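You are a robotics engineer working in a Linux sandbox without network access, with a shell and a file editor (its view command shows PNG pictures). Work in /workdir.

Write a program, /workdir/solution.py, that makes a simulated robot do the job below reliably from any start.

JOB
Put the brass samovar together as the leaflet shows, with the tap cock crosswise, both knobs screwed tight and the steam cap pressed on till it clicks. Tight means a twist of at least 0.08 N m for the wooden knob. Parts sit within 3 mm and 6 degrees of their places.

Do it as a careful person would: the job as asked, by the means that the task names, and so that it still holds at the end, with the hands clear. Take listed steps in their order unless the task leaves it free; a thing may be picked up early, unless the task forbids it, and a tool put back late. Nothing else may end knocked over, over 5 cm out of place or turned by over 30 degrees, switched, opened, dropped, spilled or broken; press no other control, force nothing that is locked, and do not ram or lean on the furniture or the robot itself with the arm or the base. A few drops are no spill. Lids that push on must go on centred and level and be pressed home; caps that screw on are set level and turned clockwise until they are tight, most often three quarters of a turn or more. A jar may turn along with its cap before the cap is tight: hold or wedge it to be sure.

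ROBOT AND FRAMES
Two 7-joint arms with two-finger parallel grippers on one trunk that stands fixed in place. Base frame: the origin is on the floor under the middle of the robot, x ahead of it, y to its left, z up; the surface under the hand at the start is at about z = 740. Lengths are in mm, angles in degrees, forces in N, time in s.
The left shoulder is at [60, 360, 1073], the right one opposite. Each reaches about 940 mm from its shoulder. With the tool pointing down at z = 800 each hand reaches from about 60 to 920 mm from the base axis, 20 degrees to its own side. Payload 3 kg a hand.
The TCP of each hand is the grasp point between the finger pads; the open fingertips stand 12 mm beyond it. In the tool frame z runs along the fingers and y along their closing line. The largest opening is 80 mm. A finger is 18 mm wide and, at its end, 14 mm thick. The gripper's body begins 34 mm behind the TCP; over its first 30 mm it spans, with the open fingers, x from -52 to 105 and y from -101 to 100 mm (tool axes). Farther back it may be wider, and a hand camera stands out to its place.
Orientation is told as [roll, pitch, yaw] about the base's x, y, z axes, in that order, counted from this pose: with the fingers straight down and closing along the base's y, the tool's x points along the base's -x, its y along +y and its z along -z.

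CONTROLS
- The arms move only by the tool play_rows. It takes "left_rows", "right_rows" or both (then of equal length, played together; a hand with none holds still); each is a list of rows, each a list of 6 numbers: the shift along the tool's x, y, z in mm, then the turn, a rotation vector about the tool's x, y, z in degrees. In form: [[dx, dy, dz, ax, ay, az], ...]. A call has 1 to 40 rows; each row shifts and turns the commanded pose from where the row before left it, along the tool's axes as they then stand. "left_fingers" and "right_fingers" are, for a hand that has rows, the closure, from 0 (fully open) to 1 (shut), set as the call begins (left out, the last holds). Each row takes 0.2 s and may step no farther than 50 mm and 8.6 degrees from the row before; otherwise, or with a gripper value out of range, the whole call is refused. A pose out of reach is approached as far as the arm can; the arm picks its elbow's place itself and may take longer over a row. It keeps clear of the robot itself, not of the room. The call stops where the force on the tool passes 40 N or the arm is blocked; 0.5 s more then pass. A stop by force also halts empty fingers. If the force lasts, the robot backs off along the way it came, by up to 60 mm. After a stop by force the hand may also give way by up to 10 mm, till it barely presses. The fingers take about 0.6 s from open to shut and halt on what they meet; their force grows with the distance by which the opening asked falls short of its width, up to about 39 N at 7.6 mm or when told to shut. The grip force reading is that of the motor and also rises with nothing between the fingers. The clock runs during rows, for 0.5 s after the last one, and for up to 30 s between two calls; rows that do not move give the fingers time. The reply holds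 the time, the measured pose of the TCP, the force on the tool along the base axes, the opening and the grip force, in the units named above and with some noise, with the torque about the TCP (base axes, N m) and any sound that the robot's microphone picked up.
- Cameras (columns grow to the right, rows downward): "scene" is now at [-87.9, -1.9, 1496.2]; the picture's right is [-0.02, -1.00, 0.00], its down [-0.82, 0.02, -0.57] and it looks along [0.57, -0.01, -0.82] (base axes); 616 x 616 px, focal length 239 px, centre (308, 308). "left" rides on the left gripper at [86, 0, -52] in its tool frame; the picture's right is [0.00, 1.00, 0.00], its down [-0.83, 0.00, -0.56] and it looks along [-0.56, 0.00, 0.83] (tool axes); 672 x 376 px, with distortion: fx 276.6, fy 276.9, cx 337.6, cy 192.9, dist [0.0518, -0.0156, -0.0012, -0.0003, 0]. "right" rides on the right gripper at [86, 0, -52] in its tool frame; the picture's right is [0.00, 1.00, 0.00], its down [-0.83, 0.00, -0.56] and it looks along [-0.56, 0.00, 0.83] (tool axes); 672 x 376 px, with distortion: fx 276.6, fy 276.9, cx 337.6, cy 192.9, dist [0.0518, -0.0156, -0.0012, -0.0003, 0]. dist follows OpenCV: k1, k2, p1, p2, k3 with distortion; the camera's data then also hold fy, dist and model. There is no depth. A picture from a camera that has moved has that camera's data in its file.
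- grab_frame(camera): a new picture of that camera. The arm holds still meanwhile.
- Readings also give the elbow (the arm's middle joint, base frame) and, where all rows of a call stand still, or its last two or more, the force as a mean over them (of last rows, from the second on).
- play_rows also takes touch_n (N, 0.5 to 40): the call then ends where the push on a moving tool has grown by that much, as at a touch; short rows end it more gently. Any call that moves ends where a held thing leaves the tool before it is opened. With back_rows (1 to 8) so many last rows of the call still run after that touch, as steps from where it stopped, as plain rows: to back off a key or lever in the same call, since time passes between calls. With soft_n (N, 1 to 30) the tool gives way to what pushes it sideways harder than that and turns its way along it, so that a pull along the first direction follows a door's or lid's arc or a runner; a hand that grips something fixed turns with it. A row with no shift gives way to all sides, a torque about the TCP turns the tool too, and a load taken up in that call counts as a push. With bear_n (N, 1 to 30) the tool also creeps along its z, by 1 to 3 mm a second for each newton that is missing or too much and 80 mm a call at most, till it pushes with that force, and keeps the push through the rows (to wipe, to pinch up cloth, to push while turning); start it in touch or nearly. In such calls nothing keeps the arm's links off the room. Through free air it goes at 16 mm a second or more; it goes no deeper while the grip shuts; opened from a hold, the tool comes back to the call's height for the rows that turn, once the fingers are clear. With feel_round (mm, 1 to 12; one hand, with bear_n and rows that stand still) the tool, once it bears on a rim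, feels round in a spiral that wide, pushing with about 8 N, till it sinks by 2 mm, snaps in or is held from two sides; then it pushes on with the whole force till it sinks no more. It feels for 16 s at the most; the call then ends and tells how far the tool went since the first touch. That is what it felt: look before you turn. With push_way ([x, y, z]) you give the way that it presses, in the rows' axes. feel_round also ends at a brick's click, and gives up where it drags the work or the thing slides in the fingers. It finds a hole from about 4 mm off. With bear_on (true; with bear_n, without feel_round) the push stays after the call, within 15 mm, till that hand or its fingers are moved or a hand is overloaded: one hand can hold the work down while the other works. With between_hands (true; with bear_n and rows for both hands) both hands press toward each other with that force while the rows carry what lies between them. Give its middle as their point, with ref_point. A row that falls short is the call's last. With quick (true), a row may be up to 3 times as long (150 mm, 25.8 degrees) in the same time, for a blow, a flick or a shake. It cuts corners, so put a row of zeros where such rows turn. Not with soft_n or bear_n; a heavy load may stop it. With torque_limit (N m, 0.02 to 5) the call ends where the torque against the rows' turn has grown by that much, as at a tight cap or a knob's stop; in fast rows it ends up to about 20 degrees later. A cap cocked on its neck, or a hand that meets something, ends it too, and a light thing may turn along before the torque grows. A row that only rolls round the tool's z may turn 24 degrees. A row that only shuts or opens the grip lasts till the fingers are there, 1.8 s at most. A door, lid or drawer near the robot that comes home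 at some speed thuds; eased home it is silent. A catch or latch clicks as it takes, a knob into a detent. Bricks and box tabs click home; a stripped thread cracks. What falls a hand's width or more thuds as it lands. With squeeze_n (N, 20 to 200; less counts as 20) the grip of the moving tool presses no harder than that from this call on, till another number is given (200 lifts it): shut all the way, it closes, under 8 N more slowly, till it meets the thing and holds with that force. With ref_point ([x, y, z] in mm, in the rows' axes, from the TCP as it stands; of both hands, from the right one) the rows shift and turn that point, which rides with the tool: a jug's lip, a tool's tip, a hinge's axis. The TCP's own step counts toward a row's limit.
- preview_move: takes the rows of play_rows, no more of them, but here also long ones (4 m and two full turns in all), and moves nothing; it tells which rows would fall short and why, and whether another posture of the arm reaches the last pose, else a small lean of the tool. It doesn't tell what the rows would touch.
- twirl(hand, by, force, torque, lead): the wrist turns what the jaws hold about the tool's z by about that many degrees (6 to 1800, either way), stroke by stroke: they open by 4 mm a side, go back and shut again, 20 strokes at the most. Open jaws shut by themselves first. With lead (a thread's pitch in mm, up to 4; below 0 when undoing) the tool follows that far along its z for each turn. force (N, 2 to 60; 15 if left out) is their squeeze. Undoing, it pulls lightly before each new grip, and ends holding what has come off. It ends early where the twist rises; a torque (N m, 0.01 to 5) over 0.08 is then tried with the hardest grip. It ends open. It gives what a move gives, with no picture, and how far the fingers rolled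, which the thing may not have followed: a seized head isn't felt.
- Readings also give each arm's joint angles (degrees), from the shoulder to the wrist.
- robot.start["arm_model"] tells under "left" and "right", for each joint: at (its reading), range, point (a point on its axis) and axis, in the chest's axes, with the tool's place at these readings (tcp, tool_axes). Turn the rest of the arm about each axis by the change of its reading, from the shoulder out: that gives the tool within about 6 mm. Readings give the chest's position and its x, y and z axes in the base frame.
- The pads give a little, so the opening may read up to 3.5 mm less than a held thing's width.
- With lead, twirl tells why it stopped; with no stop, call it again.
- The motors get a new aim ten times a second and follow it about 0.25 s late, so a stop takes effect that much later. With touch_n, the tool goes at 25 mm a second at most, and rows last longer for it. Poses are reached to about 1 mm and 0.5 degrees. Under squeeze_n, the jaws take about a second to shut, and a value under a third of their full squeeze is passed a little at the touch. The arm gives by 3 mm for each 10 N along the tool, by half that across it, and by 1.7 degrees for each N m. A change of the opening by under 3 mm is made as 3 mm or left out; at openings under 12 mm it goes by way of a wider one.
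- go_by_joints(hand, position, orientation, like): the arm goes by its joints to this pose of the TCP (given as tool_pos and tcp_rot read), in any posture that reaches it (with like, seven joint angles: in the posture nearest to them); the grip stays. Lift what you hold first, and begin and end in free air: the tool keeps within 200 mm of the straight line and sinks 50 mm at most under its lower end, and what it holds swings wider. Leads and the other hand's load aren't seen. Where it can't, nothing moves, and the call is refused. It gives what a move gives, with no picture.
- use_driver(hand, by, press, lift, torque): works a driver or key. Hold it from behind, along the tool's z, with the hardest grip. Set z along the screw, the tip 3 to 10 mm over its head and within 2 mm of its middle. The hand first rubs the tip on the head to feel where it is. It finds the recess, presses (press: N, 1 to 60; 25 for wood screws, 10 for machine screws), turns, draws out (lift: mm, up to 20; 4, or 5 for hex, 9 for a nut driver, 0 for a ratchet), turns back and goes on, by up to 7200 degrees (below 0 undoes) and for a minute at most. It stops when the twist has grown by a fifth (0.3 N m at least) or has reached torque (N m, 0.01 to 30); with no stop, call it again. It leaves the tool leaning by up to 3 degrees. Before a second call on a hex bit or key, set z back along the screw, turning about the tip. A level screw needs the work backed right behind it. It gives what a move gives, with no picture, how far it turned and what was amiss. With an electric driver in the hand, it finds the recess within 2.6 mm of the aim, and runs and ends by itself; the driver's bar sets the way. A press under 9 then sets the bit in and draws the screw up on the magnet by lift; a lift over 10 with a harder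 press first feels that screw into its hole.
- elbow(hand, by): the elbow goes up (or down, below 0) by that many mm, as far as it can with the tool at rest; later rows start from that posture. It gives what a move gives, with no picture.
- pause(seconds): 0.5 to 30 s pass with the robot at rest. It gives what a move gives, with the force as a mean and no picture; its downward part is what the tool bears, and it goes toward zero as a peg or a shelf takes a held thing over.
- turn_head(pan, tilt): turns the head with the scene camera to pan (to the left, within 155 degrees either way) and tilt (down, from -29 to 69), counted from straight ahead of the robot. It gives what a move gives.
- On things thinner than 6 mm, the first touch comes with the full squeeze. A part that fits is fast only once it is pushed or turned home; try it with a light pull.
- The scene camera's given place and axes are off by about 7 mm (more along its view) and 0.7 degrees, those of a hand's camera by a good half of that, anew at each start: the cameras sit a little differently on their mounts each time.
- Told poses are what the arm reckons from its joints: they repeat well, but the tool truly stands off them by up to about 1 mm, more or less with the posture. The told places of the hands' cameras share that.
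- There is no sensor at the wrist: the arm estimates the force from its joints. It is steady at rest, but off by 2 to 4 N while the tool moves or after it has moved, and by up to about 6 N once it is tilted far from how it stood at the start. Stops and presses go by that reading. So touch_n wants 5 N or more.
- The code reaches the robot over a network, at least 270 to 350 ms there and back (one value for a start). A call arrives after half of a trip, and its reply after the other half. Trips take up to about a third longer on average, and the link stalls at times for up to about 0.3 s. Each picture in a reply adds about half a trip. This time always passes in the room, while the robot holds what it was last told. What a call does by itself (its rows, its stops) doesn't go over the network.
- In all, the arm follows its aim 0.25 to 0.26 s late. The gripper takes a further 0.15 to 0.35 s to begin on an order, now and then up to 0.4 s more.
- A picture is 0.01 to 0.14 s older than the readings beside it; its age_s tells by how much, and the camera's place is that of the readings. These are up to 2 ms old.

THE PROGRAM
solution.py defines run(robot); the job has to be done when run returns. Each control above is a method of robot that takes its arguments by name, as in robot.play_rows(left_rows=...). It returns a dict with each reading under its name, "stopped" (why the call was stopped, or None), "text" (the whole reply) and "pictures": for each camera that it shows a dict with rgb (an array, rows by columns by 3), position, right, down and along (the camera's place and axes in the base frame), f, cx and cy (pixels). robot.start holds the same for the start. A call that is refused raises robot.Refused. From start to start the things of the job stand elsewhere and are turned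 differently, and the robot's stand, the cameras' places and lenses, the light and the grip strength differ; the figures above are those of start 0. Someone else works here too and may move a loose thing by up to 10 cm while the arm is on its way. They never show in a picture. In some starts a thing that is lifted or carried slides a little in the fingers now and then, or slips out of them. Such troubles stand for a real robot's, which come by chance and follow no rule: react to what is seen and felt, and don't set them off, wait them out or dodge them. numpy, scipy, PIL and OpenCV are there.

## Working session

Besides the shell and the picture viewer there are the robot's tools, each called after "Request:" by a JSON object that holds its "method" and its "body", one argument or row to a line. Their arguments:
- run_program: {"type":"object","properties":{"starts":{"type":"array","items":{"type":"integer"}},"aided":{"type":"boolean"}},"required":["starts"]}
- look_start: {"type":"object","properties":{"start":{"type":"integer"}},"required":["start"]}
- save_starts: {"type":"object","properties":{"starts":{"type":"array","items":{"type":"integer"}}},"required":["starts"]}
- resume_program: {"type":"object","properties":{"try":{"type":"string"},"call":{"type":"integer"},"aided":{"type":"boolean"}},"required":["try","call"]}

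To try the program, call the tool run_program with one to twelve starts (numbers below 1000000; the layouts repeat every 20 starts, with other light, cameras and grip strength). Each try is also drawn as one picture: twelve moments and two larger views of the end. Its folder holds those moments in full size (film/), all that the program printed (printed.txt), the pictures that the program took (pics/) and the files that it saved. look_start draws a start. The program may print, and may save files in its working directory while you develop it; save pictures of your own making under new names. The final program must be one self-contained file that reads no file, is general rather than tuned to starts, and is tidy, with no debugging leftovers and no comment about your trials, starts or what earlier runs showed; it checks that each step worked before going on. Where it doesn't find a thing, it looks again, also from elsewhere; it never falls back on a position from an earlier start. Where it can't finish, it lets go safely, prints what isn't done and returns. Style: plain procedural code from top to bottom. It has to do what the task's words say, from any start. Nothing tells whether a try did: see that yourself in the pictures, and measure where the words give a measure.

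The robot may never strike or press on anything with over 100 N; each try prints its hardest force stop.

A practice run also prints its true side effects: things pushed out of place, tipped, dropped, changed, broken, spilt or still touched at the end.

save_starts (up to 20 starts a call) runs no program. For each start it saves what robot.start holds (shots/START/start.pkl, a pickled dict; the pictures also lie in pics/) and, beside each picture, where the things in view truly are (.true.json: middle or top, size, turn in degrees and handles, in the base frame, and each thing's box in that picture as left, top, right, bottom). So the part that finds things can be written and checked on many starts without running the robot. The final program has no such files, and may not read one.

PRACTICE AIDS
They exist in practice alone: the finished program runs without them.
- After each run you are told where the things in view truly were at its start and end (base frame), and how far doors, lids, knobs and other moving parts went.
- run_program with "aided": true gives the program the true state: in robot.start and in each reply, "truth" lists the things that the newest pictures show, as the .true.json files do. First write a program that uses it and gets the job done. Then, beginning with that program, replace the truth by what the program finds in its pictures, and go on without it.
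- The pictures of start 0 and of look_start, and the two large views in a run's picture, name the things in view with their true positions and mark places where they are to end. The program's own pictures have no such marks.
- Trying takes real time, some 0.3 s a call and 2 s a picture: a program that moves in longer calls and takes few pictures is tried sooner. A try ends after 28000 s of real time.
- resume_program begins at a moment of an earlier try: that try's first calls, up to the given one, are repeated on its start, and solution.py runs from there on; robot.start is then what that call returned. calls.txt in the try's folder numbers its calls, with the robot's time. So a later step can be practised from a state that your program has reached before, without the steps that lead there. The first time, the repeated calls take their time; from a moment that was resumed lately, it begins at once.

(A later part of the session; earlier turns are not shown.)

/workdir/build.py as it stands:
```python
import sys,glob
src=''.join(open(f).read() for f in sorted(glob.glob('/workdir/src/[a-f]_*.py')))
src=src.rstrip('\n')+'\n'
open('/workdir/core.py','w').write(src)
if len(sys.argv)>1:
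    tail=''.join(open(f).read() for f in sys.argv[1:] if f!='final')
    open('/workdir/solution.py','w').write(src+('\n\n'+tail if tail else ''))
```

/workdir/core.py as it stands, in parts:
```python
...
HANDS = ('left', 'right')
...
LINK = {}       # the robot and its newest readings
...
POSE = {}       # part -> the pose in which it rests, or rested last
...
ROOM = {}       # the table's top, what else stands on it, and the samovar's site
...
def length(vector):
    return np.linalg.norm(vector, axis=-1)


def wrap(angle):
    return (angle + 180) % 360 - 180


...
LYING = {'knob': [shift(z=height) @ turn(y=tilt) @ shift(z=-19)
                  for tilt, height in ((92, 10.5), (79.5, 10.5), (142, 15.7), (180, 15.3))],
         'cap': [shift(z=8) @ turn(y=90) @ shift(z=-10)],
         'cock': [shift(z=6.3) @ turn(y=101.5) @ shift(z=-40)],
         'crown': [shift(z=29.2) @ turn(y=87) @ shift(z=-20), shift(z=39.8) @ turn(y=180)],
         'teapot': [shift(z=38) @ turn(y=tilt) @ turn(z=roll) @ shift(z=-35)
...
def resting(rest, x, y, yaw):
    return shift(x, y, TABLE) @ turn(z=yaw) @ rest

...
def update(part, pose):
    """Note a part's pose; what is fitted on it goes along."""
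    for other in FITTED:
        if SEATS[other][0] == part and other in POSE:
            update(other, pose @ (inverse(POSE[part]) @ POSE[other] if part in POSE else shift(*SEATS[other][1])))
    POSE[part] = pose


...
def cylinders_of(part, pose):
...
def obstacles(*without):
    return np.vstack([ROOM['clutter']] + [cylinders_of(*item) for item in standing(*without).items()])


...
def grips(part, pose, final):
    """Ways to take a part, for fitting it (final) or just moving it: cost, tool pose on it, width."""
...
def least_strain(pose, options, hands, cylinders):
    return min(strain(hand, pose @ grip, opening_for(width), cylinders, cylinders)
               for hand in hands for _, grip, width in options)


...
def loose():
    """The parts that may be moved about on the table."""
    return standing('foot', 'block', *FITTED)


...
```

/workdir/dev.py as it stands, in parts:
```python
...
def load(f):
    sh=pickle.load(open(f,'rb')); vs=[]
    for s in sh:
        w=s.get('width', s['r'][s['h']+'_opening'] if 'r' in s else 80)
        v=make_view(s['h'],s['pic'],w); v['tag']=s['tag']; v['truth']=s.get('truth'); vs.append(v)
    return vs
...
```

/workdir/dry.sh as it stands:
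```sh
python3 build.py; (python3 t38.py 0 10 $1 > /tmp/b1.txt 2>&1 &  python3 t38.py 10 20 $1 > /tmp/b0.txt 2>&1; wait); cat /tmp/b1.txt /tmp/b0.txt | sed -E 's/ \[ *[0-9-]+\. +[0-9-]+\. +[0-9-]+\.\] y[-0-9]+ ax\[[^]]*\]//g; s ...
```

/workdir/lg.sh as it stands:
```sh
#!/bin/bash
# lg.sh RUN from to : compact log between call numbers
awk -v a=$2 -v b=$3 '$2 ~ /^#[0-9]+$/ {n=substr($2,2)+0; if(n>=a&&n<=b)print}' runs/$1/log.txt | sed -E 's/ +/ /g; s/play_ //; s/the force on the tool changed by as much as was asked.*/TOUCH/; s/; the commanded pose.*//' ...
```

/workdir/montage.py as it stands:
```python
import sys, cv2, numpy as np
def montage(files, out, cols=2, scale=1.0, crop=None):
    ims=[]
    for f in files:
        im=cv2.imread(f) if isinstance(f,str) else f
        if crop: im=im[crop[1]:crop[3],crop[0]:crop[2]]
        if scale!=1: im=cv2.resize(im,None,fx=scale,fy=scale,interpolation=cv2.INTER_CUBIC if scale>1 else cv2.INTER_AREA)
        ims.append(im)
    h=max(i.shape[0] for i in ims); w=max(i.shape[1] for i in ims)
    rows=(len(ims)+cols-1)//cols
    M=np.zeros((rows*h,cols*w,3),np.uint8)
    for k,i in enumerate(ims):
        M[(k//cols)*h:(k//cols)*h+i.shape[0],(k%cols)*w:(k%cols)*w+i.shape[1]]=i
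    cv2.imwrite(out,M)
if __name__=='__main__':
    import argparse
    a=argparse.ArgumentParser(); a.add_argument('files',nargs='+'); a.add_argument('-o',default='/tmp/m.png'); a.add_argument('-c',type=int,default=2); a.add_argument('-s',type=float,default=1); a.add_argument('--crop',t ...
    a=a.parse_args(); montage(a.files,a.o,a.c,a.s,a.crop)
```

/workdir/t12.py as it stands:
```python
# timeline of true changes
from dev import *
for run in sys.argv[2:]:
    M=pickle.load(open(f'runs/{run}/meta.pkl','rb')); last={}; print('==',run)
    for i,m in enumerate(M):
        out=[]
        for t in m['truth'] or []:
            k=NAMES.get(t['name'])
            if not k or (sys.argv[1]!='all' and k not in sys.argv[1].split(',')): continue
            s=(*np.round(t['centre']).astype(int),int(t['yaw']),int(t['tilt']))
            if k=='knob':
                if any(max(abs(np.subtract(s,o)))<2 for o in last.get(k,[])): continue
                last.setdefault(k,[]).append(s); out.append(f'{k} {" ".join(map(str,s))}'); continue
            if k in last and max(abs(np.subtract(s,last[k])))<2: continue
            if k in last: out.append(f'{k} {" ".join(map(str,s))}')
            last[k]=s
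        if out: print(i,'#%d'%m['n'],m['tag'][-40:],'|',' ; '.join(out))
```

```bash
cd /workdir && python3 - <<'E'
from dev import *
import glob
run=[r for r in sorted(glob.glob('runs/02[78]_start*')) if int(r.split('start')[1])%20==14][-1]
M=pickle.load(open(run+'/meta.pkl','rb')); R,_=pickle.load(open(run+'/room.pkl','rb')); ROOM.update(R)
m=[m for m in M if 'take_stock' not in m['tag']][0]; POSE.update(m['POSE'])
print(run,{k:v[:2,3].round() for k,v in POSE.items()})
c=ROOM['clutter']; d=length(c[:,:2]-POSE['cock'][:2,3]); print(c[d.argsort()[:3]],d.min())
P=POSE['cock'].copy()
for yaw in range(0,360,30):
    POSE['cock']=resting(LYING['cock'][0],*P[:2,3],yaw)
    cyl=obstacles(*loose()); cyl=np.vstack([cyl,cylinders_of('boiler',POSE['boiler'])])
    print(yaw,[round(least_strain(POSE['cock'],grips('cock',POSE['cock'],f),HANDS,cyl),1) for f in (True,False)])
E
```

```text
runs/028_start174 {'boiler': array([745., 419.]), 'lid': array([675., -86.]), 'foot': array([702., 154.]), 'teapot': array([ 486., -277.]), 'block': array([483., 450.]), 'crown': array([483.,  72.]), 'grate': array([502., 241.]), 'teapot lid': array([ 621., -297.]), 'cock': array([496., 520.]), 'knob 2': array([534., -79.]), 'knob 1': array([410., 223.]), 'cap': array([581., 400.])}
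[[784. 344.  11. 920.]
 [784. 328.  11. 920.]
 [800. 344.  11. 920.]] 337.8700230797889
0 [np.float64(14.7), np.float64(11.0)]
30 [inf, inf]
60 [inf, np.float64(18.5)]
90 [inf, np.float64(17.0)]
120 [inf, inf]
150 [np.float64(14.8), np.float64(13.7)]
180 [inf, 0.0]
210 [np.float64(15.3), 0.0]
240 [inf, 0.0]
270 [np.float64(4.6), 0.0]
300 [np.float64(7.8), 0.0]
330 [np.float64(7.1), 0.0]
```

```bash
cd /workdir && cat > tests4.py <<'E'

_grips = grips
def grips(part, pose, final):
    r = _grips(part, pose, final)
    if part == 'cock' and final and len(r) == 4 and int(LINK['robot'].start['right_tool_pos'][0] * 10) % 2:
        r = [(c - 4 * (i % 2) + 30 * (1 - i % 2), g, w) for i, (c, g, w) in enumerate(r)]
    return r
E
python3 build.py tail.py tests4.py; python3 -c "import solution" && echo ok
```

```text
ok
```

Request:
{"method": "run_program", "body": {
  "starts": [200,201,202,203,205,208,209,211,212,213,215,218],
  "aided": true
}}

```text
start 200: the program ran to its end; ended at 1814 s after 587 calls; force stops 0; side effects: none; picture: runs/032_start200/film.png
truly, at the start (base frame, mm): samovar foot middle [729.0, 130.0, 771.0], turned -100.0 degrees; fire grate middle [490.0, 236.0, 753.0], turned 172.0 degrees; samovar boiler middle [723.0, 478.0, 824.0], turned -147.0 degrees; tap cock middle [450.0, 130.0, 769.0], turned -25.0 degrees; samovar lid middle [683.0, -153.0, 754.0], turned -3.0 degrees; samovar crown middle [539.0, 109.0, 760.0], turned 60.0 degrees; small teapot middle [555.0, -382.0, 776.0], turned 58.0 degrees; small teapot lid middle [685.0, -399.0, 755.0], turned -121.0 degrees; wooden knob middle [619.0, 240.0, 751.0], turned 30.0 degrees; wooden knob middle [748.0, 16.0, 751.0], turned 44.0 degrees; leaflet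 middle [961.0, -198.0, 873.0], turned -86.0 degrees
truly, at the end (base frame, mm): samovar foot middle [580.0, 0.0, 771.0], turned -130.0 degrees; samovar boiler middle [541.0, -1.0, 878.0], turned -89.0 degrees; tap cock middle [459.0, -3.0, 855.0], turned 91.0 degrees; samovar lid middle [582.0, -1.0, 927.0], turned -92.0 degrees; samovar crown middle [581.0, -1.0, 962.0], turned 171.0 degrees; small teapot middle [580.0, 2.0, 1008.0], turned -89.0 degrees; small teapot lid middle [580.0, -2.0, 1052.0], turned -150.0 degrees; wooden knob middle [580.0, -59.0, 942.0], turned 57.0 degrees; wooden knob middle [584.0, 57.0, 942.0], turned 4.0 degrees; steam cap middle [638.0, -3.0, 936.0], turned -15.0 degrees
the left hand was stopped on its way (stopped in row 12 (left hand): the held thing left the tool; the commanded pose is now the measured one)
the samovar is put together
END 0 1813.8 real 2319

start 201: the program ran to its end; ended at 1499 s after 467 calls; force stops 0; side effects: none; picture: runs/032_start201/film.png
truly, at the start (base frame, mm): samovar foot middle [683.0, 185.0, 771.0], turned -78.0 degrees; fire grate middle [409.0, 247.0, 753.0], turned -98.0 degrees; samovar boiler middle [595.0, 399.0, 824.0], turned 0.0 degrees; tap cock middle [560.0, 208.0, 769.0], turned -22.0 degrees; samovar lid middle [639.0, -93.0, 754.0], turned -28.0 degrees; samovar crown middle [405.0, -229.0, 760.0], turned 45.0 degrees; small teapot middle [543.0, -286.0, 776.0], turned -76.0 degrees; small teapot lid middle [474.0, -94.0, 755.0], turned 53.0 degrees; wooden knob middle [552.0, 119.0, 751.0], turned 126.0 degrees; wooden knob middle [474.0, 110.0, 751.0], turned 162.0 degrees; steam cap middle [442.0, 422.0, 748.0], turned -25.0 degrees
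truly, at the end (base frame, mm): samovar foot middle [641.0, 0.0, 771.0], turned -79.0 degrees; samovar boiler middle [600.0, -1.0, 878.0], turned -89.0 degrees; tap cock middle [519.0, -1.0, 855.0], turned 91.0 degrees; samovar lid middle [641.0, 1.0, 927.0], turned -90.0 degrees; samovar crown middle [641.0, 0.0, 962.0], turned 31.0 degrees; small teapot middle [640.0, 3.0, 1008.0], turned -89.0 degrees; small teapot lid middle [641.0, 0.0, 1052.0], turned 23.0 degrees; wooden knob middle [640.0, 59.0, 942.0], turned -58.0 degrees; wooden knob middle [641.0, -57.0, 942.0], turned 22.0 degrees; steam cap middle [697.0, 1.0, 936.0], turned -27.0 degrees
the samovar is put together
END 0 1499.3 real 2033

start 202: the program ran to its end; ended at 1573 s after 489 calls; force stops 0; side effects: none; picture: runs/032_start202/film.png
truly, at the start (base frame, mm): samovar foot middle [812.0, 178.0, 771.0], turned 163.0 degrees; fire grate middle [606.0, 233.0, 753.0], turned -91.0 degrees; samovar boiler middle [841.0, 454.0, 824.0], turned 160.0 degrees; tap cock middle [654.0, 534.0, 769.0], turned 170.0 degrees; samovar lid middle [757.0, -45.0, 754.0], turned 98.0 degrees; samovar crown middle [862.0, -238.0, 760.0], turned 1.0 degrees; small teapot middle [657.0, -255.0, 776.0], turned -172.0 degrees; small teapot lid middle [560.0, 0.0, 755.0], turned 152.0 degrees; wooden knob middle [566.0, 417.0, 751.0], turned 59.0 degrees; wooden knob middle [531.0, -158.0, 751.0], turned 102.0 degrees; steam cap middle [641.0, -35.0, 748.0], turned 86.0 degrees
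truly, at the end (base frame, mm): samovar foot middle [580.0, 0.0, 771.0], turned 163.0 degrees; samovar boiler middle [541.0, -1.0, 878.0], turned -89.0 degrees; tap cock middle [459.0, -3.0, 855.0], turned -88.0 degrees; samovar lid middle [580.0, -1.0, 927.0], turned -89.0 degrees; samovar crown middle [580.0, 0.0, 962.0], turned 62.0 degrees; small teapot middle [580.0, 3.0, 1008.0], turned -89.0 degrees; small teapot lid middle [581.0, 0.0, 1052.0], turned 123.0 degrees; wooden knob middle [581.0, -59.0, 942.0], turned -37.0 degrees; wooden knob middle [579.0, 57.0, 942.0], turned -57.0 degrees; steam cap middle [636.0, 0.0, 936.0], turned 59.0 degrees
the samovar is put together
END 0 1572.4 real 2028

start 203: the program ran to its end; ended at 1579 s after 483 calls; force stops 0; side effects: none; picture: runs/032_start203/film.png
truly, at the start (base frame, mm): samovar foot middle [595.0, 9.0, 771.0], turned 89.0 degrees; fire grate middle [429.0, 269.0, 753.0], turned 4.0 degrees; samovar boiler middle [651.0, 261.0, 824.0], turned 164.0 degrees; tap cock middle [488.0, -38.0, 769.0], turned -90.0 degrees; samovar lid middle [634.0, -207.0, 754.0], turned -66.0 degrees; samovar crown middle [388.0, -36.0, 760.0], turned 161.0 degrees; small teapot middle [585.0, -429.0, 776.0], turned -12.0 degrees; small teapot lid middle [421.0, -464.0, 755.0], turned 11.0 degrees; wooden knob middle [389.0, -221.0, 751.0], turned 48.0 degrees; wooden knob middle [726.0, -9.0, 751.0], turned -108.0 degrees; steam cap middle [442.0, -192.0, 748.0], turned -129.0 degrees; leaflet middle [877.0, -168.0, 873.0], turned -88.0 degrees
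truly, at the end (base frame, mm): samovar foot middle [621.0, 41.0, 771.0], turned 89.0 degrees; samovar boiler middle [581.0, 39.0, 878.0], turned -88.0 degrees; tap cock middle [499.0, 36.0, 855.0], turned -88.0 degrees; samovar lid middle [621.0, 41.0, 927.0], turned -90.0 degrees; samovar crown middle [621.0, 40.0, 962.0], turned 163.0 degrees; small teapot middle [621.0, 44.0, 1008.0], turned -88.0 degrees; small teapot lid middle [621.0, 41.0, 1052.0], turned -17.0 degrees; wooden knob middle [620.0, -17.0, 942.0], turned -88.0 degrees; wooden knob middle [621.0, 99.0, 942.0], turned -1.0 degrees
the samovar is put together
END 0 1579.3 real 2078

start 205: the program ran to its end; ended at 1450 s after 449 calls; force stops 0; side effects: none; picture: runs/032_start205/film.png
truly, at the start (base frame, mm): samovar foot middle [591.0, -18.0, 771.0], turned -70.0 degrees; fire grate middle [414.0, 101.0, 753.0], turned -60.0 degrees; samovar boiler middle [677.0, 256.0, 824.0], turned -170.0 degrees; tap cock middle [375.0, 176.0, 769.0], turned -138.0 degrees; samovar lid middle [534.0, -245.0, 754.0], turned -90.0 degrees; samovar crown middle [423.0, -443.0, 760.0], turned 152.0 degrees; small teapot middle [366.0, -246.0, 776.0], turned -87.0 degrees; small teapot lid middle [586.0, -473.0, 755.0], turned -121.0 degrees; wooden knob middle [458.0, -9.0, 751.0], turned -149.0 degrees; wooden knob middle [323.0, 67.0, 751.0], turned 23.0 degrees; steam cap middle [328.0, -1.0, 748.0], turned 125.0 degrees; leaflet middle [819.0, -259.0, 873.0], turned -86.0 degrees
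truly, at the end (base frame, mm): samovar foot middle [591.0, -18.0, 771.0], turned -70.0 degrees; samovar boiler middle [552.0, -19.0, 878.0], turned -90.0 degrees; tap cock middle [469.0, -20.0, 855.0], turned 89.0 degrees; samovar lid middle [592.0, -19.0, 927.0], turned -91.0 degrees; samovar crown middle [592.0, -18.0, 962.0], turned 162.0 degrees; small teapot middle [591.0, -15.0, 1008.0], turned -90.0 degrees; small teapot lid middle [592.0, -19.0, 1052.0], turned -151.0 degrees; wooden knob middle [592.0, -77.0, 942.0], turned -62.0 degrees; wooden knob middle [593.0, 39.0, 942.0], turned -61.0 degrees
the samovar is put together
END 0 1450.2 real 1906

start 208: the program ran to its end; ended at 2153 s after 702 calls; force stops 0; side effects: none; picture: runs/032_start208/film.png
truly, at the start (base frame, mm): samovar foot middle [677.0, 80.0, 771.0], turned 60.0 degrees; fire grate middle [460.0, 424.0, 753.0], turned -98.0 degrees; samovar boiler middle [823.0, 346.0, 824.0], turned -94.0 degrees; tap cock middle [511.0, 291.0, 769.0], turned -24.0 degrees; samovar lid middle [669.0, -130.0, 754.0], turned -179.0 degrees; samovar crown middle [521.0, 40.0, 760.0], turned 110.0 degrees; small teapot middle [577.0, -331.0, 776.0], turned -138.0 degrees; small teapot lid middle [743.0, -356.0, 755.0], turned 116.0 degrees; wooden knob middle [821.0, -110.0, 751.0], turned -50.0 degrees; wooden knob middle [510.0, -39.0, 751.0], turned -125.0 degrees; steam cap middle [574.0, 367.0, 748.0], turned 5.0 degrees; leaflet middle [992.0, -139.0, 873.0], turned -95.0 degrees
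truly, at the end (base frame, mm): samovar foot middle [582.0, 0.0, 771.0], turned 10.0 degrees; samovar boiler middle [542.0, -1.0, 878.0], turned -89.0 degrees; tap cock middle [459.0, -2.0, 855.0], turned -90.0 degrees; samovar lid middle [581.0, -1.0, 927.0], turned -91.0 degrees; samovar crown middle [582.0, 0.0, 962.0], turned 82.0 degrees; small teapot middle [582.0, 3.0, 1008.0], turned -89.0 degrees; small teapot lid middle [582.0, -1.0, 1052.0], turned 86.0 degrees; wooden knob middle [581.0, 57.0, 942.0], turned 141.0 degrees; wooden knob middle [580.0, -59.0, 942.0], turned -26.0 degrees
something is in the way under the crown
the right hand was stopped on its way (stopped in row 3 (right hand): the held thing left the tool; the commanded pose is now the measured one)
the left hand was stopped on its way (stopped in row 36 (left hand): the held thing left the tool; the commanded pose is now the measured one)
the left hand was stopped on its way (stopped in row 6 (left hand): the held thing left the tool; the commanded pose is now the measured one)
the left hand was stopped on its way (stopped in row 4 (left hand): the held thing left the tool; the commanded pose is now the measured one)
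the samovar is put together
END 0 2152.9 real 2684

start 209: the program ran to its end; ended at 1795 s after 603 calls; force stops 0; side effects: none; picture: runs/032_start209/film.png
truly, at the start (base frame, mm): samovar foot middle [751.0, 71.0, 771.0], turned -114.0 degrees; fire grate middle [596.0, 247.0, 753.0], turned -178.0 degrees; samovar boiler middle [848.0, 375.0, 824.0], turned 158.0 degrees; tap cock middle [473.0, 174.0, 769.0], turned 50.0 degrees; samovar lid middle [754.0, -136.0, 754.0], turned 19.0 degrees; samovar crown middle [601.0, -141.0, 760.0], turned 45.0 degrees; small teapot middle [775.0, -355.0, 776.0], turned -175.0 degrees; small teapot lid middle [608.0, -463.0, 755.0], turned -99.0 degrees; wooden knob middle [477.0, 108.0, 751.0], turned 13.0 degrees; wooden knob middle [529.0, 6.0, 751.0], turned -146.0 degrees; steam cap middle [585.0, -63.0, 748.0], turned 6.0 degrees
truly, at the end (base frame, mm): samovar foot middle [617.0, -21.0, 771.0], turned -144.0 degrees; samovar boiler middle [577.0, -21.0, 878.0], turned -90.0 degrees; tap cock middle [495.0, -21.0, 855.0], turned -89.0 degrees; samovar lid middle [617.0, -22.0, 927.0], turned -86.0 degrees; samovar crown middle [618.0, -21.0, 962.0], turned 47.0 degrees; small teapot middle [618.0, -18.0, 1008.0], turned -90.0 degrees; small teapot lid middle [618.0, -21.0, 1052.0], turned -129.0 degrees; wooden knob middle [621.0, -80.0, 942.0], turned 35.0 degrees; wooden knob middle [614.0, 36.0, 942.0], turned 43.0 degrees; steam cap middle [673.0, -18.0, 936.0], turned -86.0 degrees
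the left hand was stopped on its way (stopped in row 6 (left hand): the held thing left the tool; the commanded pose is now the measured one)
the samovar is put together
END 0 1794.4 real 2341

start 211: the program ran to its end; ended at 1647 s after 519 calls; force stops 0; side effects: none; picture: runs/032_start211/film.png
truly, at the start (base frame, mm): samovar foot middle [636.0, 84.0, 771.0], turned 63.0 degrees; fire grate middle [472.0, -9.0, 753.0], turned -1.0 degrees; samovar boiler middle [628.0, 390.0, 824.0], turned -91.0 degrees; tap cock middle [517.0, 101.0, 769.0], turned -97.0 degrees; samovar lid middle [716.0, -129.0, 754.0], turned -27.0 degrees; samovar crown middle [466.0, -114.0, 760.0], turned 118.0 degrees; small teapot middle [562.0, -430.0, 776.0], turned 101.0 degrees; small teapot lid middle [566.0, -241.0, 755.0], turned 14.0 degrees; wooden knob middle [590.0, -43.0, 751.0], turned -95.0 degrees; wooden knob middle [598.0, -313.0, 751.0], turned 178.0 degrees; steam cap middle [461.0, -244.0, 748.0], turned 152.0 degrees
truly, at the end (base frame, mm): samovar foot middle [601.0, 21.0, 771.0], turned 32.0 degrees; samovar boiler middle [561.0, 20.0, 878.0], turned -88.0 degrees; tap cock middle [479.0, 17.0, 855.0], turned 93.0 degrees; samovar lid middle [600.0, 21.0, 927.0], turned -90.0 degrees; samovar crown middle [601.0, 21.0, 962.0], turned 120.0 degrees; small teapot middle [601.0, 24.0, 1008.0], turned -88.0 degrees; small teapot lid middle [601.0, 21.0, 1052.0], turned 16.0 degrees; wooden knob middle [601.0, -37.0, 942.0], turned -121.0 degrees; wooden knob middle [600.0, 79.0, 942.0], turned -57.0 degrees
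the samovar is put together
END 0 1647.2 real 2132

start 212: the program ran to its end; ended at 1793 s after 574 calls; force stops 0; side effects: none; picture: runs/032_start212/film.png
truly, at the start (base frame, mm): samovar foot middle [736.0, -18.0, 771.0], turned -104.0 degrees; fire grate middle [557.0, 188.0, 753.0], turned 4.0 degrees; samovar boiler middle [876.0, 272.0, 824.0], turned 54.0 degrees; tap cock middle [494.0, 279.0, 769.0], turned -22.0 degrees; samovar lid middle [701.0, -229.0, 754.0], turned -174.0 degrees; samovar crown middle [495.0, -273.0, 760.0], turned -134.0 degrees; small teapot middle [510.0, -457.0, 776.0], turned 156.0 degrees; small teapot lid middle [699.0, -381.0, 755.0], turned 29.0 degrees; wooden knob middle [826.0, -170.0, 751.0], turned -46.0 degrees; wooden knob middle [528.0, -354.0, 751.0], turned 151.0 degrees; steam cap middle [642.0, 327.0, 748.0], turned -148.0 degrees; leaflet middle [965.0, -254.0, 873.0], turned -91.0 degrees
truly, at the end (base frame, mm): samovar foot middle [601.0, -19.0, 771.0], turned -136.0 degrees; samovar boiler middle [560.0, -21.0, 878.0], turned -88.0 degrees; tap cock middle [478.0, -23.0, 855.0], turned -90.0 degrees; samovar lid middle [600.0, -20.0, 927.0], turned -91.0 degrees; samovar crown middle [600.0, -20.0, 962.0], turned -145.0 degrees; small teapot middle [599.0, -17.0, 1008.0], turned -88.0 degrees; small teapot lid middle [599.0, -20.0, 1052.0], turned 0.0 degrees; wooden knob middle [599.0, -78.0, 942.0], turned -83.0 degrees; wooden knob middle [601.0, 38.0, 942.0], turned -42.0 degrees
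the right hand was stopped on its way (stopped in row 5 (right hand): the held thing left the tool; the commanded pose is now the measured one)
the right hand was stopped (stopped in row 4 (right hand): the held thing left the tool; the commanded pose is now the measured one)
the samovar is put together
END 0 1792.4 real 2336

start 213: the program ran to its end; ended at 1531 s after 475 calls; force stops 0; side effects: none; picture: runs/032_start213/film.png
truly, at the start (base frame, mm): samovar foot middle [740.0, 236.0, 771.0], turned 172.0 degrees; fire grate middle [361.0, 363.0, 753.0], turned -170.0 degrees; samovar boiler middle [628.0, 562.0, 824.0], turned 126.0 degrees; tap cock middle [382.0, 213.0, 769.0], turned 45.0 degrees; samovar lid middle [588.0, -2.0, 754.0], turned 117.0 degrees; samovar crown middle [461.0, 167.0, 760.0], turned -167.0 degrees; small teapot middle [470.0, -183.0, 776.0], turned -161.0 degrees; small teapot lid middle [670.0, -250.0, 755.0], turned 168.0 degrees; wooden knob middle [395.0, -11.0, 751.0], turned -103.0 degrees; wooden knob middle [598.0, -257.0, 751.0], turned 57.0 degrees; steam cap middle [553.0, 178.0, 748.0], turned 46.0 degrees; leaflet middle [857.0, -200.0, 873.0], turned -80.0 degrees
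truly, at the end (base frame, mm): samovar foot middle [619.0, 20.0, 771.0], turned 171.0 degrees; samovar boiler middle [580.0, 18.0, 878.0], turned -88.0 degrees; tap cock middle [498.0, 15.0, 855.0], turned -88.0 degrees; samovar lid middle [620.0, 20.0, 927.0], turned -88.0 degrees; samovar crown middle [619.0, 20.0, 962.0], turned -165.0 degrees; small teapot middle [619.0, 24.0, 1008.0], turned -88.0 degrees; small teapot lid middle [619.0, 20.0, 1052.0], turned 141.0 degrees; wooden knob middle [618.0, 78.0, 942.0], turned -29.0 degrees; wooden knob middle [622.0, -38.0, 942.0], turned -32.0 degrees
the samovar is put together
END 0 1530.7 real 2002

start 215: the program ran to its end; ended at 1774 s after 557 calls; force stops 0; side effects: none; picture: runs/032_start215/film.png
truly, at the start (base frame, mm): samovar foot middle [552.0, -43.0, 771.0], turned 127.0 degrees; fire grate middle [453.0, 206.0, 753.0], turned 179.0 degrees; samovar boiler middle [630.0, 195.0, 824.0], turned -94.0 degrees; tap cock middle [490.0, 415.0, 769.0], turned -119.0 degrees; samovar lid middle [667.0, -296.0, 754.0], turned -174.0 degrees; samovar crown middle [454.0, -253.0, 760.0], turned -41.0 degrees; small teapot middle [491.0, -407.0, 776.0], turned -20.0 degrees; small teapot lid middle [700.0, -79.0, 755.0], turned 60.0 degrees; wooden knob middle [422.0, -150.0, 751.0], turned -160.0 degrees; wooden knob middle [385.0, -43.0, 751.0], turned -109.0 degrees; steam cap middle [397.0, 123.0, 748.0], turned 138.0 degrees; leaflet middle [896.0, -246.0, 873.0], turned -88.0 degrees
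truly, at the end (base frame, mm): samovar foot middle [619.0, -20.0, 771.0], turned 142.0 degrees; samovar boiler middle [581.0, -25.0, 878.0], turned -83.0 degrees; tap cock middle [499.0, -34.0, 855.0], turned -84.0 degrees; samovar lid middle [620.0, -20.0, 927.0], turned -83.0 degrees; samovar crown middle [621.0, -21.0, 962.0], turned -34.0 degrees; small teapot middle [621.0, -18.0, 1008.0], turned -83.0 degrees; small teapot lid middle [621.0, -22.0, 1052.0], turned 87.0 degrees; wooden knob middle [613.0, 38.0, 942.0], turned 13.0 degrees; wooden knob middle [627.0, -77.0, 942.0], turned 58.0 degrees; steam cap middle [675.0, -13.0, 936.0], turned -26.0 degrees
the right hand was stopped (stopped in row 4 (right hand): the held thing left the tool; the commanded pose is now the measured one)
the samovar is put together
END 0 1773.9 real 2220

start 218: the program ran to its end; ended at 1627 s after 493 calls; force stops 0; side effects: none; picture: runs/032_start218/film.png
truly, at the start (base frame, mm): samovar foot middle [562.0, 55.0, 771.0], turned 84.0 degrees; fire grate middle [708.0, 72.0, 753.0], turned 3.0 degrees; samovar boiler middle [704.0, 372.0, 824.0], turned 14.0 degrees; tap cock middle [716.0, 174.0, 769.0], turned 5.0 degrees; samovar lid middle [730.0, -130.0, 754.0], turned 92.0 degrees; samovar crown middle [540.0, -136.0, 760.0], turned 103.0 degrees; small teapot middle [541.0, -332.0, 776.0], turned 7.0 degrees; small teapot lid middle [732.0, -332.0, 755.0], turned -65.0 degrees; wooden knob middle [434.0, -56.0, 751.0], turned 65.0 degrees; wooden knob middle [614.0, -53.0, 751.0], turned 176.0 degrees; steam cap middle [800.0, 43.0, 748.0], turned -33.0 degrees; leaflet middle [963.0, -109.0, 873.0], turned -88.0 degrees
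truly, at the end (base frame, mm): samovar foot middle [580.0, 0.0, 771.0], turned 53.0 degrees; samovar boiler middle [541.0, -2.0, 878.0], turned -88.0 degrees; tap cock middle [459.0, -4.0, 855.0], turned 90.0 degrees; samovar lid middle [581.0, -1.0, 927.0], turned -89.0 degrees; samovar crown middle [581.0, -1.0, 962.0], turned 90.0 degrees; small teapot middle [581.0, 3.0, 1008.0], turned -88.0 degrees; small teapot lid middle [581.0, -1.0, 1052.0], turned -94.0 degrees; wooden knob middle [582.0, -59.0, 942.0], turned 7.0 degrees; wooden knob middle [580.0, 57.0, 942.0], turned -19.0 degrees; steam cap middle [637.0, 0.0, 936.0], turned -25.0 degrees
the knob 2 is no longer where it was seen
the samovar is put together
END 0 1626.8 real 2133
```

```bash
cd /workdir; python3 t12.py lid,boiler 032_start209; grep -E "refine.*lid.*boiler|<inspect|>inspect|TROUBLE" runs/032_start209/log.txt | cut -c1-200 | uniq | awk '/>inspect.* lid/{p=1} p{print} /<inspect/{p=0}'; grep -n -m1 "in the way" runs/032_start208/log.txt; python3 t12.py crown 032_start208
```

```text
== 032_start209
53 #201 ut_right:left,boiler/inspect:left,boiler | boiler 578 -17 878 -95 0
55 #299 ut_right:left,boiler/inspect:left,boiler | boiler 578 -20 878 -91 0
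72 #354 id/put_right:right,lid/inspect:right,lid | lid 618 -20 927 -91 0
87 #439 _right:right,knob 1/inspect:right,knob 1 | lid 616 -22 927 -89 0
94 #478 _right:right,knob 2/inspect:right,knob 2 | lid 615 -21 927 -91 0
101 #509 :cap/put_right:left,cap/inspect:left,cap | lid 618 -21 927 -91 0
112 #542 ut_right:right,crown/inspect:right,crown | lid 617 -22 927 -86 0
   831 #351     >inspect right lid
   840 #355      refine 2  lid 0.73 <619.6 -20.0 911.4 y179.0 l0.9> d[ 0.7  0.5 -1.6] boiler 0.69 <618.7 -20.4 792.5 y178.4 l0.0> d[-0.2  0.1 -1.5]
   840 #355      refine 2  lid 0.72 <619.6 -20.0 911.3 y179.0 l0.9> d[ 0.7  0.5 -1.7] boiler 0.56 <618.7 -20.4 792.6 y173.6 l0.0> d[-0.2  0.2 -1.4]
   840 #355      refine 2  lid 0.74 <619.6 -20.0 911.3 y179.0 l0.9> d[ 0.7  0.5 -1.7] boiler 0.57 <618.6 -20.4 792.5 y-176.9 l0.0> d[-0.2  0.2 -1.5]
   840 #355     <inspect (True True)
  1554 #510     >inspect right lid
  1572 #515      refine 2  lid 0.65 <619.7 -21.4 911.1 y178.3 l0.6> d[ 0.6 -0.3 -1.9] boiler 0.70 <618.6 -21.3 792.3 y179.1 l0.0> d[-0.1 -0.8 -1.7]
  1572 #515      refine 2  lid 0.65 <619.7 -21.4 911.0 y178.3 l0.6> d[ 0.6 -0.3 -2. ] boiler 0.55 <618.6 -21.2 792.4 y173.1 l0.0> d[-0.1 -0.8 -1.6]
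  1572 #515      refine 2  lid 0.65 <619.7 -21.5 911.0 y178.3 l0.6> d[ 0.6 -0.3 -2. ] boiler 0.59 <618.6 -21.3 792.2 y-176.2 l0.0> d[-0.1 -0.8 -1.8]
  1572 #515     <inspect (True True)
  1768 #593     >inspect right teapot lid
  1777 #597     <inspect (True True)
228:   174 #61      !TROUBLE something is in the way under the crown
== 032_start208
20 #71 take_stock: | crown 665 462 760 101 0
147 #593 take_stock: | crown 639 472 760 86 0
160 #632 /put_right:left,crown/inspect:left,crown | crown 582 0 962 81 0
```

View /workdir/runs/032_start209/film.png

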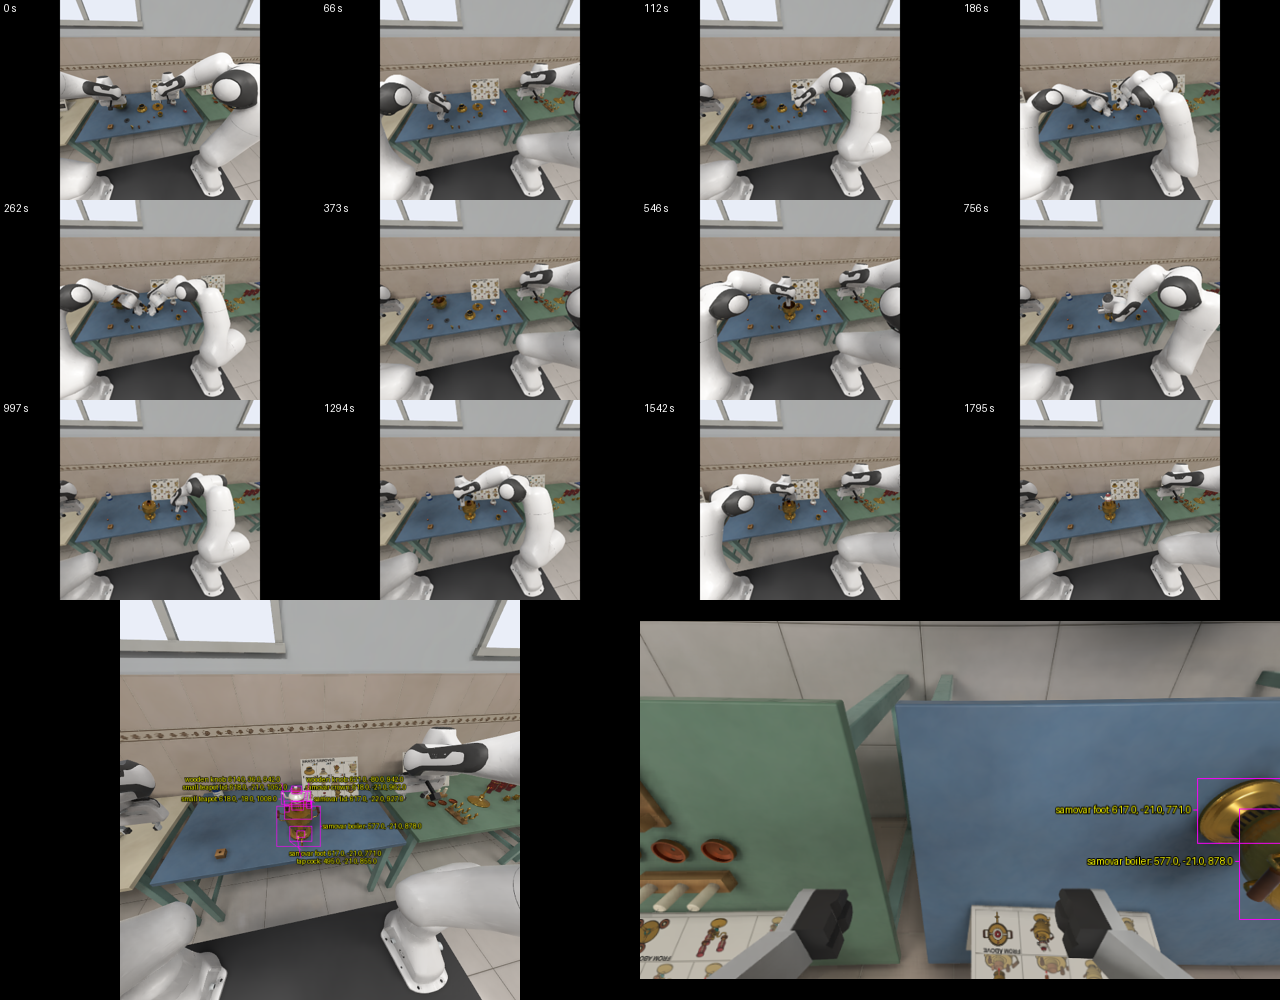

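```bash
cd /workdir && ./lg.sh 032_start209 515 545 200| grep -v -E "identify|snap" | grep -v "refine" ; ./lg.sh 032_start208 50 62 200| grep -v -E "identify|snap|refine"
```

```text
 1572 #515 <inspect (True True)
 1572 #515 >fit cock
 1572 #515 >put_right right cock
 1572 #515 >inspect right cock
 1576 #516 . r 6 {'right_fingers': 0.0} <496.5 -20.0 969.4 y127.9 l0.3> F [-0.2 1.2 0.5] o 79.8 j [59, -21, 87] 90 
 1582 #518 . r 24 {'right_fingers': 0.0} <496.3 -19.5 969.5 y-52.1 l0.1> F [ 0.7 0.1 -0.6] o 79.8 j [47, -9, -91] -90 
 1582 #519 <inspect (True True)
 1582 #519 >fit crown
 1582 #519 >find_seat right crown
 1586 #520 . r 6 {'right_fingers': 0.0} <619.2 -21.6 1031.7 y-58.7 l0.3> F [ 1.7 1. -1.2] o 79.8 j [44, -14, -94] -90 
 1592 #522 . r 24 {'right_fingers': 0.0} <618.4 -21.6 1032.1 y121.3 l0.1> F [ 1.1 0. -0.5] o 79.8 j [64, -38, 80] 90 
 1592 #523 <find_seat <618.5 -21.2 942.0 y178.9 l0.0>
 1592 #523 >locate right crown
 1597 #524 . r 15 {'right_fingers': 0.0} <520.8 -340.1 848.4 y92.4 l0.1> F [0.4 1.6 0.9] o 79.8 j [53, -47, 72] 90 
 1603 #526 . r 25 {'right_fingers': 0.0} <519.9 -339.7 849.1 y-87.5 l0.3> F [ 1. 0.7 -0.8] o 79.8 j [24, -20, -97] -90 
 1603 #527 >pick right crown <0.0 0.0 35.0 y60.0 l0.0> 58
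 1603 #527 >grasp right crown <0.0 0.0 35.0 y60.0 l0.0> 58
 1607 #528 . r 9 {'right_fingers': 0.11250000000000004} <519.8 -339.9 829.6 y-140.0 l0.1> F [0.9 0.4 0. ] o 70.8 j [29, -24, -49] -38 
 1611 #530 . r 12 {'touch_n': 8} <520.3 -339.9 779.3 y-140.0 l0.1> F [ 0.8 0.9 -0.1] o 70.8 j [25, -18, -56] -38 
 1611 #530 >squeeze right crown <520.1 -340.1 740.0 y160.0 l0.0> <0.0 0.0 35.0 y60.0 l0.0> 58
 1612 #531 . r 2 <520.3 -340.1 775.2 y-140.0 l0.1> F [0.3 1.9 0.3] o 70.8 j [24, -18, -57] -38 
 1614 #532 . r 2 {'right_fingers': 1.0} <520.2 -340.0 775.1 y-140.0 l0.1> F [0.5 1.7 0.3] o 58.0 j [24, -18, -57] -38 
 1616 #533 . r 4 <519.9 -340.0 800.0 y-140.0 l0.0> F [ 1.6 -0.2 -1.7] o 58.0 j [27, -21, -53] -38 
 1616 #533 >insert right crown <618.5 -21.2 942.0 y178.9 l0.0>
 1616 #533 >hover right <618.5 -21.2 942.0 y178.9 l0.0> 26
 1622 #534 . r 27 <618.8 -21.4 1033.7 y-121.2 l0.1> F [ 1.2 0.4 -1.8] o 57.5 j [47, -18, -32] -28 
 1625 #535 . r 9 {'touch_n': 7} <618.7 -21.4 1003.8 y-121.3 l0.1> F [ 1. 0.7 -0.7] o 57.5 j [47, -18, -32] -27 
 1626 #536 . r 2 <618.8 -21.4 1003.6 y-121.2 l0.1> F [ 0.9 0.7 -0.7] o 57.5 j [47, -18, -32] -28 
 1626 #536 >lower right <618.5 -21.2 942.0 y178.9 l0.0> 6
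 1630 #537 . r 18 {'touch_n': 6} <619.0 -21.7 977.5 y-121.0 l0.1> F [0.6 1.1 0.1] o 57.5 j [46, -17, -33] -28 {'stopped': "stopped in row 17 (right hand): TOUCH
 1630 #537 <lower 0.49
 1630 #537 >release right
 1632 #538 . r 2 {'right_fingers': 0.11875000000000002} <619.0 -21.7 977.6 y-121.0 l0.1> F [0.5 1.1 0.4] o 70.5 j [46, -17, -33] -28 
 1634 #539 . r 4 <618.9 -21.9 1022.7 y-121.0 l0.1> F [-0.3 0.6 -1. ] o 70.5 j [46, -17, -32] -28 
 1634 #539 >put_right right crown
 1634 #539 >inspect right crown
 1637 #540 . r 10 {'right_fingers': 0.0} <618.6 -21.0 1051.6 y-58.6 l0.2> F [ 1.4 1.7 -1. ] o 79.5 j [38, -8, -92] -90 
 1643 #542 . r 24 {'right_fingers': 0.0} <618.2 -21.4 1051.6 y121.1 l0.1> F [1.3 1.7 0. ] o 79.5 j [58, -32, 82] 90 
 1643 #543 <inspect (True True)
 1643 #543 >fit teapot
 1643 #543 >find_seat right teapot
 1646 #544 . r 2 {'right_fingers': 0.0} <618.9 -21.4 1051.7 y121.2 l0.1> F [1.4 1.2 0. ] o 79.5 j [58, -32, 82] 90 
 152 #51 . l 24 {'left_fingers': 0.0} <522.2 39.2 849.5 y-124.9 l0.2> F [ 1.4 1.1 -0.9] o 80.0 j [68, -33, 73] 90 
 152 #52 >pick left crown <0.0 0.0 35.0 y135.0 l0.0> 58
 152 #52 >grasp left crown <0.0 0.0 35.0 y135.0 l0.0> 58
 158 #53 . l 15 {'left_fingers': 0.11250000000000004} <520.1 39.8 829.7 y135.2 l0.2> F [ 0.8 3.9 -1.6] o 71.0 j [49, -14, -18] -10 
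 162 #55 . l 12 {'touch_n': 8} <520.5 40.3 778.4 y135.2 l0.2> F [-0.8 0.5 0.9] o 71.0 j [48, -12, -20] -10 
 162 #55 >squeeze left crown <520.6 40.0 740.0 y0.0 l0.0> <0.0 0.0 35.0 y135.0 l0.0> 58
 163 #56 . l 2 <520.6 40.3 774.8 y134.7 l0.2> F [-0.3 -0.1 1.1] o 71.0 j [48, -12, -21] -10 
 164 #57 . l 2 <520.6 40.3 774.8 y134.7 l0.2> F [-0.4 -0.3 1.4] o 71.0 j [48, -12, -21] -10 
 166 #58 . l 2 {'left_fingers': 1.0} <521.0 39.8 774.7 y134.9 l0.4> F [ 0.8 -0.2 0.8] o 58.5 j [48, -12, -21] -10 
 168 #59 . l 4 <520.9 40.0 800.1 y134.9 l0.4> F [ 0.1 0.3 -2.7] o 58.5 j [48, -13, -20] -10 
 168 #59 >set_down left <640.0 280.0 740.0 y30.0 l0.0>
 172 #60 . l 16 <639.7 282.0 811.8 y165.3 l0.0> F [-4.8 5. 5.1] o 58.4 j [30, -22, -21] -7 
 172 #60 >lower left <640.0 280.0 740.0 y30.0 l0.0>
 174 #61 . l 23 {'touch_n': 6} <640.5 280.5 803.8 y165.2 l0.1> F [-1.1 4.3 1.2] o 58.3 j [30, -21, -22] -7 {'stopped': "stopped in row 6 (left hand): TOUCH
 174 #61 <lower 28.81
 174 #61 !TROUBLE something is in the way under the crown
 174 #61 !TROUBLE something is in the way under the crown
 174 #61 !TROUBLE something is in the way under the crown
 174 #61 !TROUBLE something is in the way under the crown
 174 #61 >let_go
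 177 #62 . pause r 0 {'seconds': 1.5} <429.2 -519.0 1079.8 y-180.0 l0.2> F [-0.5 1.4 1.9] o 79.7 j [-8, -14, -17] -23 
```

```bash
cd /workdir && cat > t40.py <<'E'
from dev import *
def ty(m,name):
    for t in m['truth'] or []:
        if t['name']==name: return t['yaw']
for run in sorted(glob.glob('runs/02[78]_start*')+glob.glob('runs/03[02]_start*')):
    M=pickle.load(open(run+'/meta.pkl','rb')); seq=[]
    for m in M:
        tag=m['tag'].split('/')[-1]
        l,b=ty(m,'samovar lid'),ty(m,'samovar boiler')
        if l is not None and b is not None and 'cap' in m['FITTED'] and not tag.startswith('locate') and not tag.startswith('grasp'):
            d=round(wrap(l-b)); t=tag.split(':')[0][0]+tag.split(',')[-1].replace('teapot lid','TL').replace('teapot','T')[:2]
            if not seq or seq[-1][1]!=d: seq.append((t,d))
    print(run[5:8],run[-3:],' '.join(f'{t}:{d}' for t,d in seq),end=' | ')
E
python3 t40.py; echo; python3 - <<'E'
import pickle
M=pickle.load(open('/workdir/runs/032_start209/meta.pkl','rb'))
for m in M:
    if 505<m['n']<548: print(m['n'],m['tag'][-25:],[(t['name'][8:],t['yaw'],t['tilt'],t['centre']) for t in m['truth'] if t['name'] in('samovar lid','samovar boiler')])
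E
```

```text
027 160 ica:-2 | 027 161 ica:-3 | 027 162 ica:1 | 027 163 ica:4 ili:-1 | 027 164 ica:-20 ili:-1 | 027 165  | 027 166 ica:3 | 027 167 ica:3 | 027 168  | 027 169 ica:5 ili:0 | 027 170  | 027 171 ica:4 ili:0 | 028 165 ica:0 ico:1 | 028 168  | 028 170 ica:3 ili:-1 | 028 172 ica:0 ico:1 | 028 173 ica:5 ili:0 icr:-1 | 028 174  | 028 175 ica:-4 ili:1 | 028 176 ica:-2 tta:-1 | 028 177 ica:3 | 028 178 ica:4 ili:0 icr:1 | 028 179 ica:-6 ili:0 | 028 183 ica:-4 ili:-1 | 030 180 ica:-1 ico:0 | 030 181 ica:-7 ili:0 | 030 182 ica:-4 ili:0 | 030 184 ica:2 | 030 185 ica:-9 ili:0 | 030 186 ica:7 ili:-1 ssp:-2 | 030 187 ica:2 ssp:3 ssp:2 ssp:3 ssp:2 | 030 188 ica:-5 ili:2 | 030 189 ica:3 | 030 190 ica:-3 | 030 191 ica:0 | 030 192 ica:-4 ili:3 | 032 200 ica:-4 ico:-3 | 032 201 ica:-1 | 032 202 ica:-7 ili:0 | 032 203 ica:-3 ico:-2 | 032 205 ica:-1 | 032 208 ica:-1 ico:-2 | 032 209 ica:0 icr:4 | 032 211 ica:-2 | 032 212 ica:-3 | 032 213 ica:0 | 032 215 ica:-7 ili:0 | 032 218 ica:0 iTL:-1 | 
509 left,cap/inspect:left,cap [('boiler', -91.0, 0, [578.0, -21.0, 878.0]), ('lid', -91.0, 0, [618.0, -21.0, 927.0])]
511 left,cap/inspect:left,cap [('boiler', -91.0, 0, [578.0, -21.0, 878.0]), ('lid', -91.0, 0, [618.0, -21.0, 927.0])]
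514 ght,lid/inspect:right,lid [('boiler', -91.0, 0, [578.0, -21.0, 878.0]), ('lid', -91.0, 0, [618.0, -21.0, 927.0])]
516 ght,lid/inspect:right,lid [('boiler', -91.0, 0, [578.0, -21.0, 878.0]), ('lid', -91.0, 0, [618.0, -21.0, 927.0])]
518 t,cock/inspect:right,cock [('boiler', -91.0, 0, [578.0, -21.0, 878.0]), ('lid', -91.0, 0, [618.0, -21.0, 927.0])]
520 t,cock/inspect:right,cock [('boiler', -91.0, 0, [578.0, -21.0, 878.0]), ('lid', -91.0, 0, [618.0, -21.0, 927.0])]
522 own/find_seat:right,crown [('boiler', -91.0, 0, [578.0, -21.0, 878.0]), ('lid', -91.0, 0, [618.0, -21.0, 927.0])]
524 own/find_seat:right,crown [('boiler', -91.0, 0, [578.0, -21.0, 878.0]), ('lid', -91.0, 0, [618.0, -21.0, 927.0])]
526 :crown/locate:right,crown [('boiler', -91.0, 0, [578.0, -21.0, 878.0]), ('lid', -91.0, 0, [618.0, -21.0, 927.0])]
528 :crown/locate:right,crown [('boiler', -91.0, 0, [578.0, -21.0, 878.0]), ('lid', -91.0, 0, [618.0, -21.0, 927.0])]
530 t,crown/grasp:right,crown [('boiler', -91.0, 0, [578.0, -21.0, 878.0]), ('lid', -91.0, 0, [618.0, -21.0, 927.0])]
542 crown/inspect:right,crown [('boiler', -90.0, 0, [577.0, -21.0, 878.0]), ('lid', -86.0, 0, [617.0, -22.0, 927.0])]
544 crown/inspect:right,crown [('boiler', -90.0, 0, [577.0, -21.0, 878.0]), ('lid', -86.0, 0, [617.0, -22.0, 927.0])]
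546 ot/find_seat:right,teapot [('boiler', -90.0, 0, [577.0, -21.0, 878.0]), ('lid', -86.0, 0, [617.0, -22.0, 927.0])]
```

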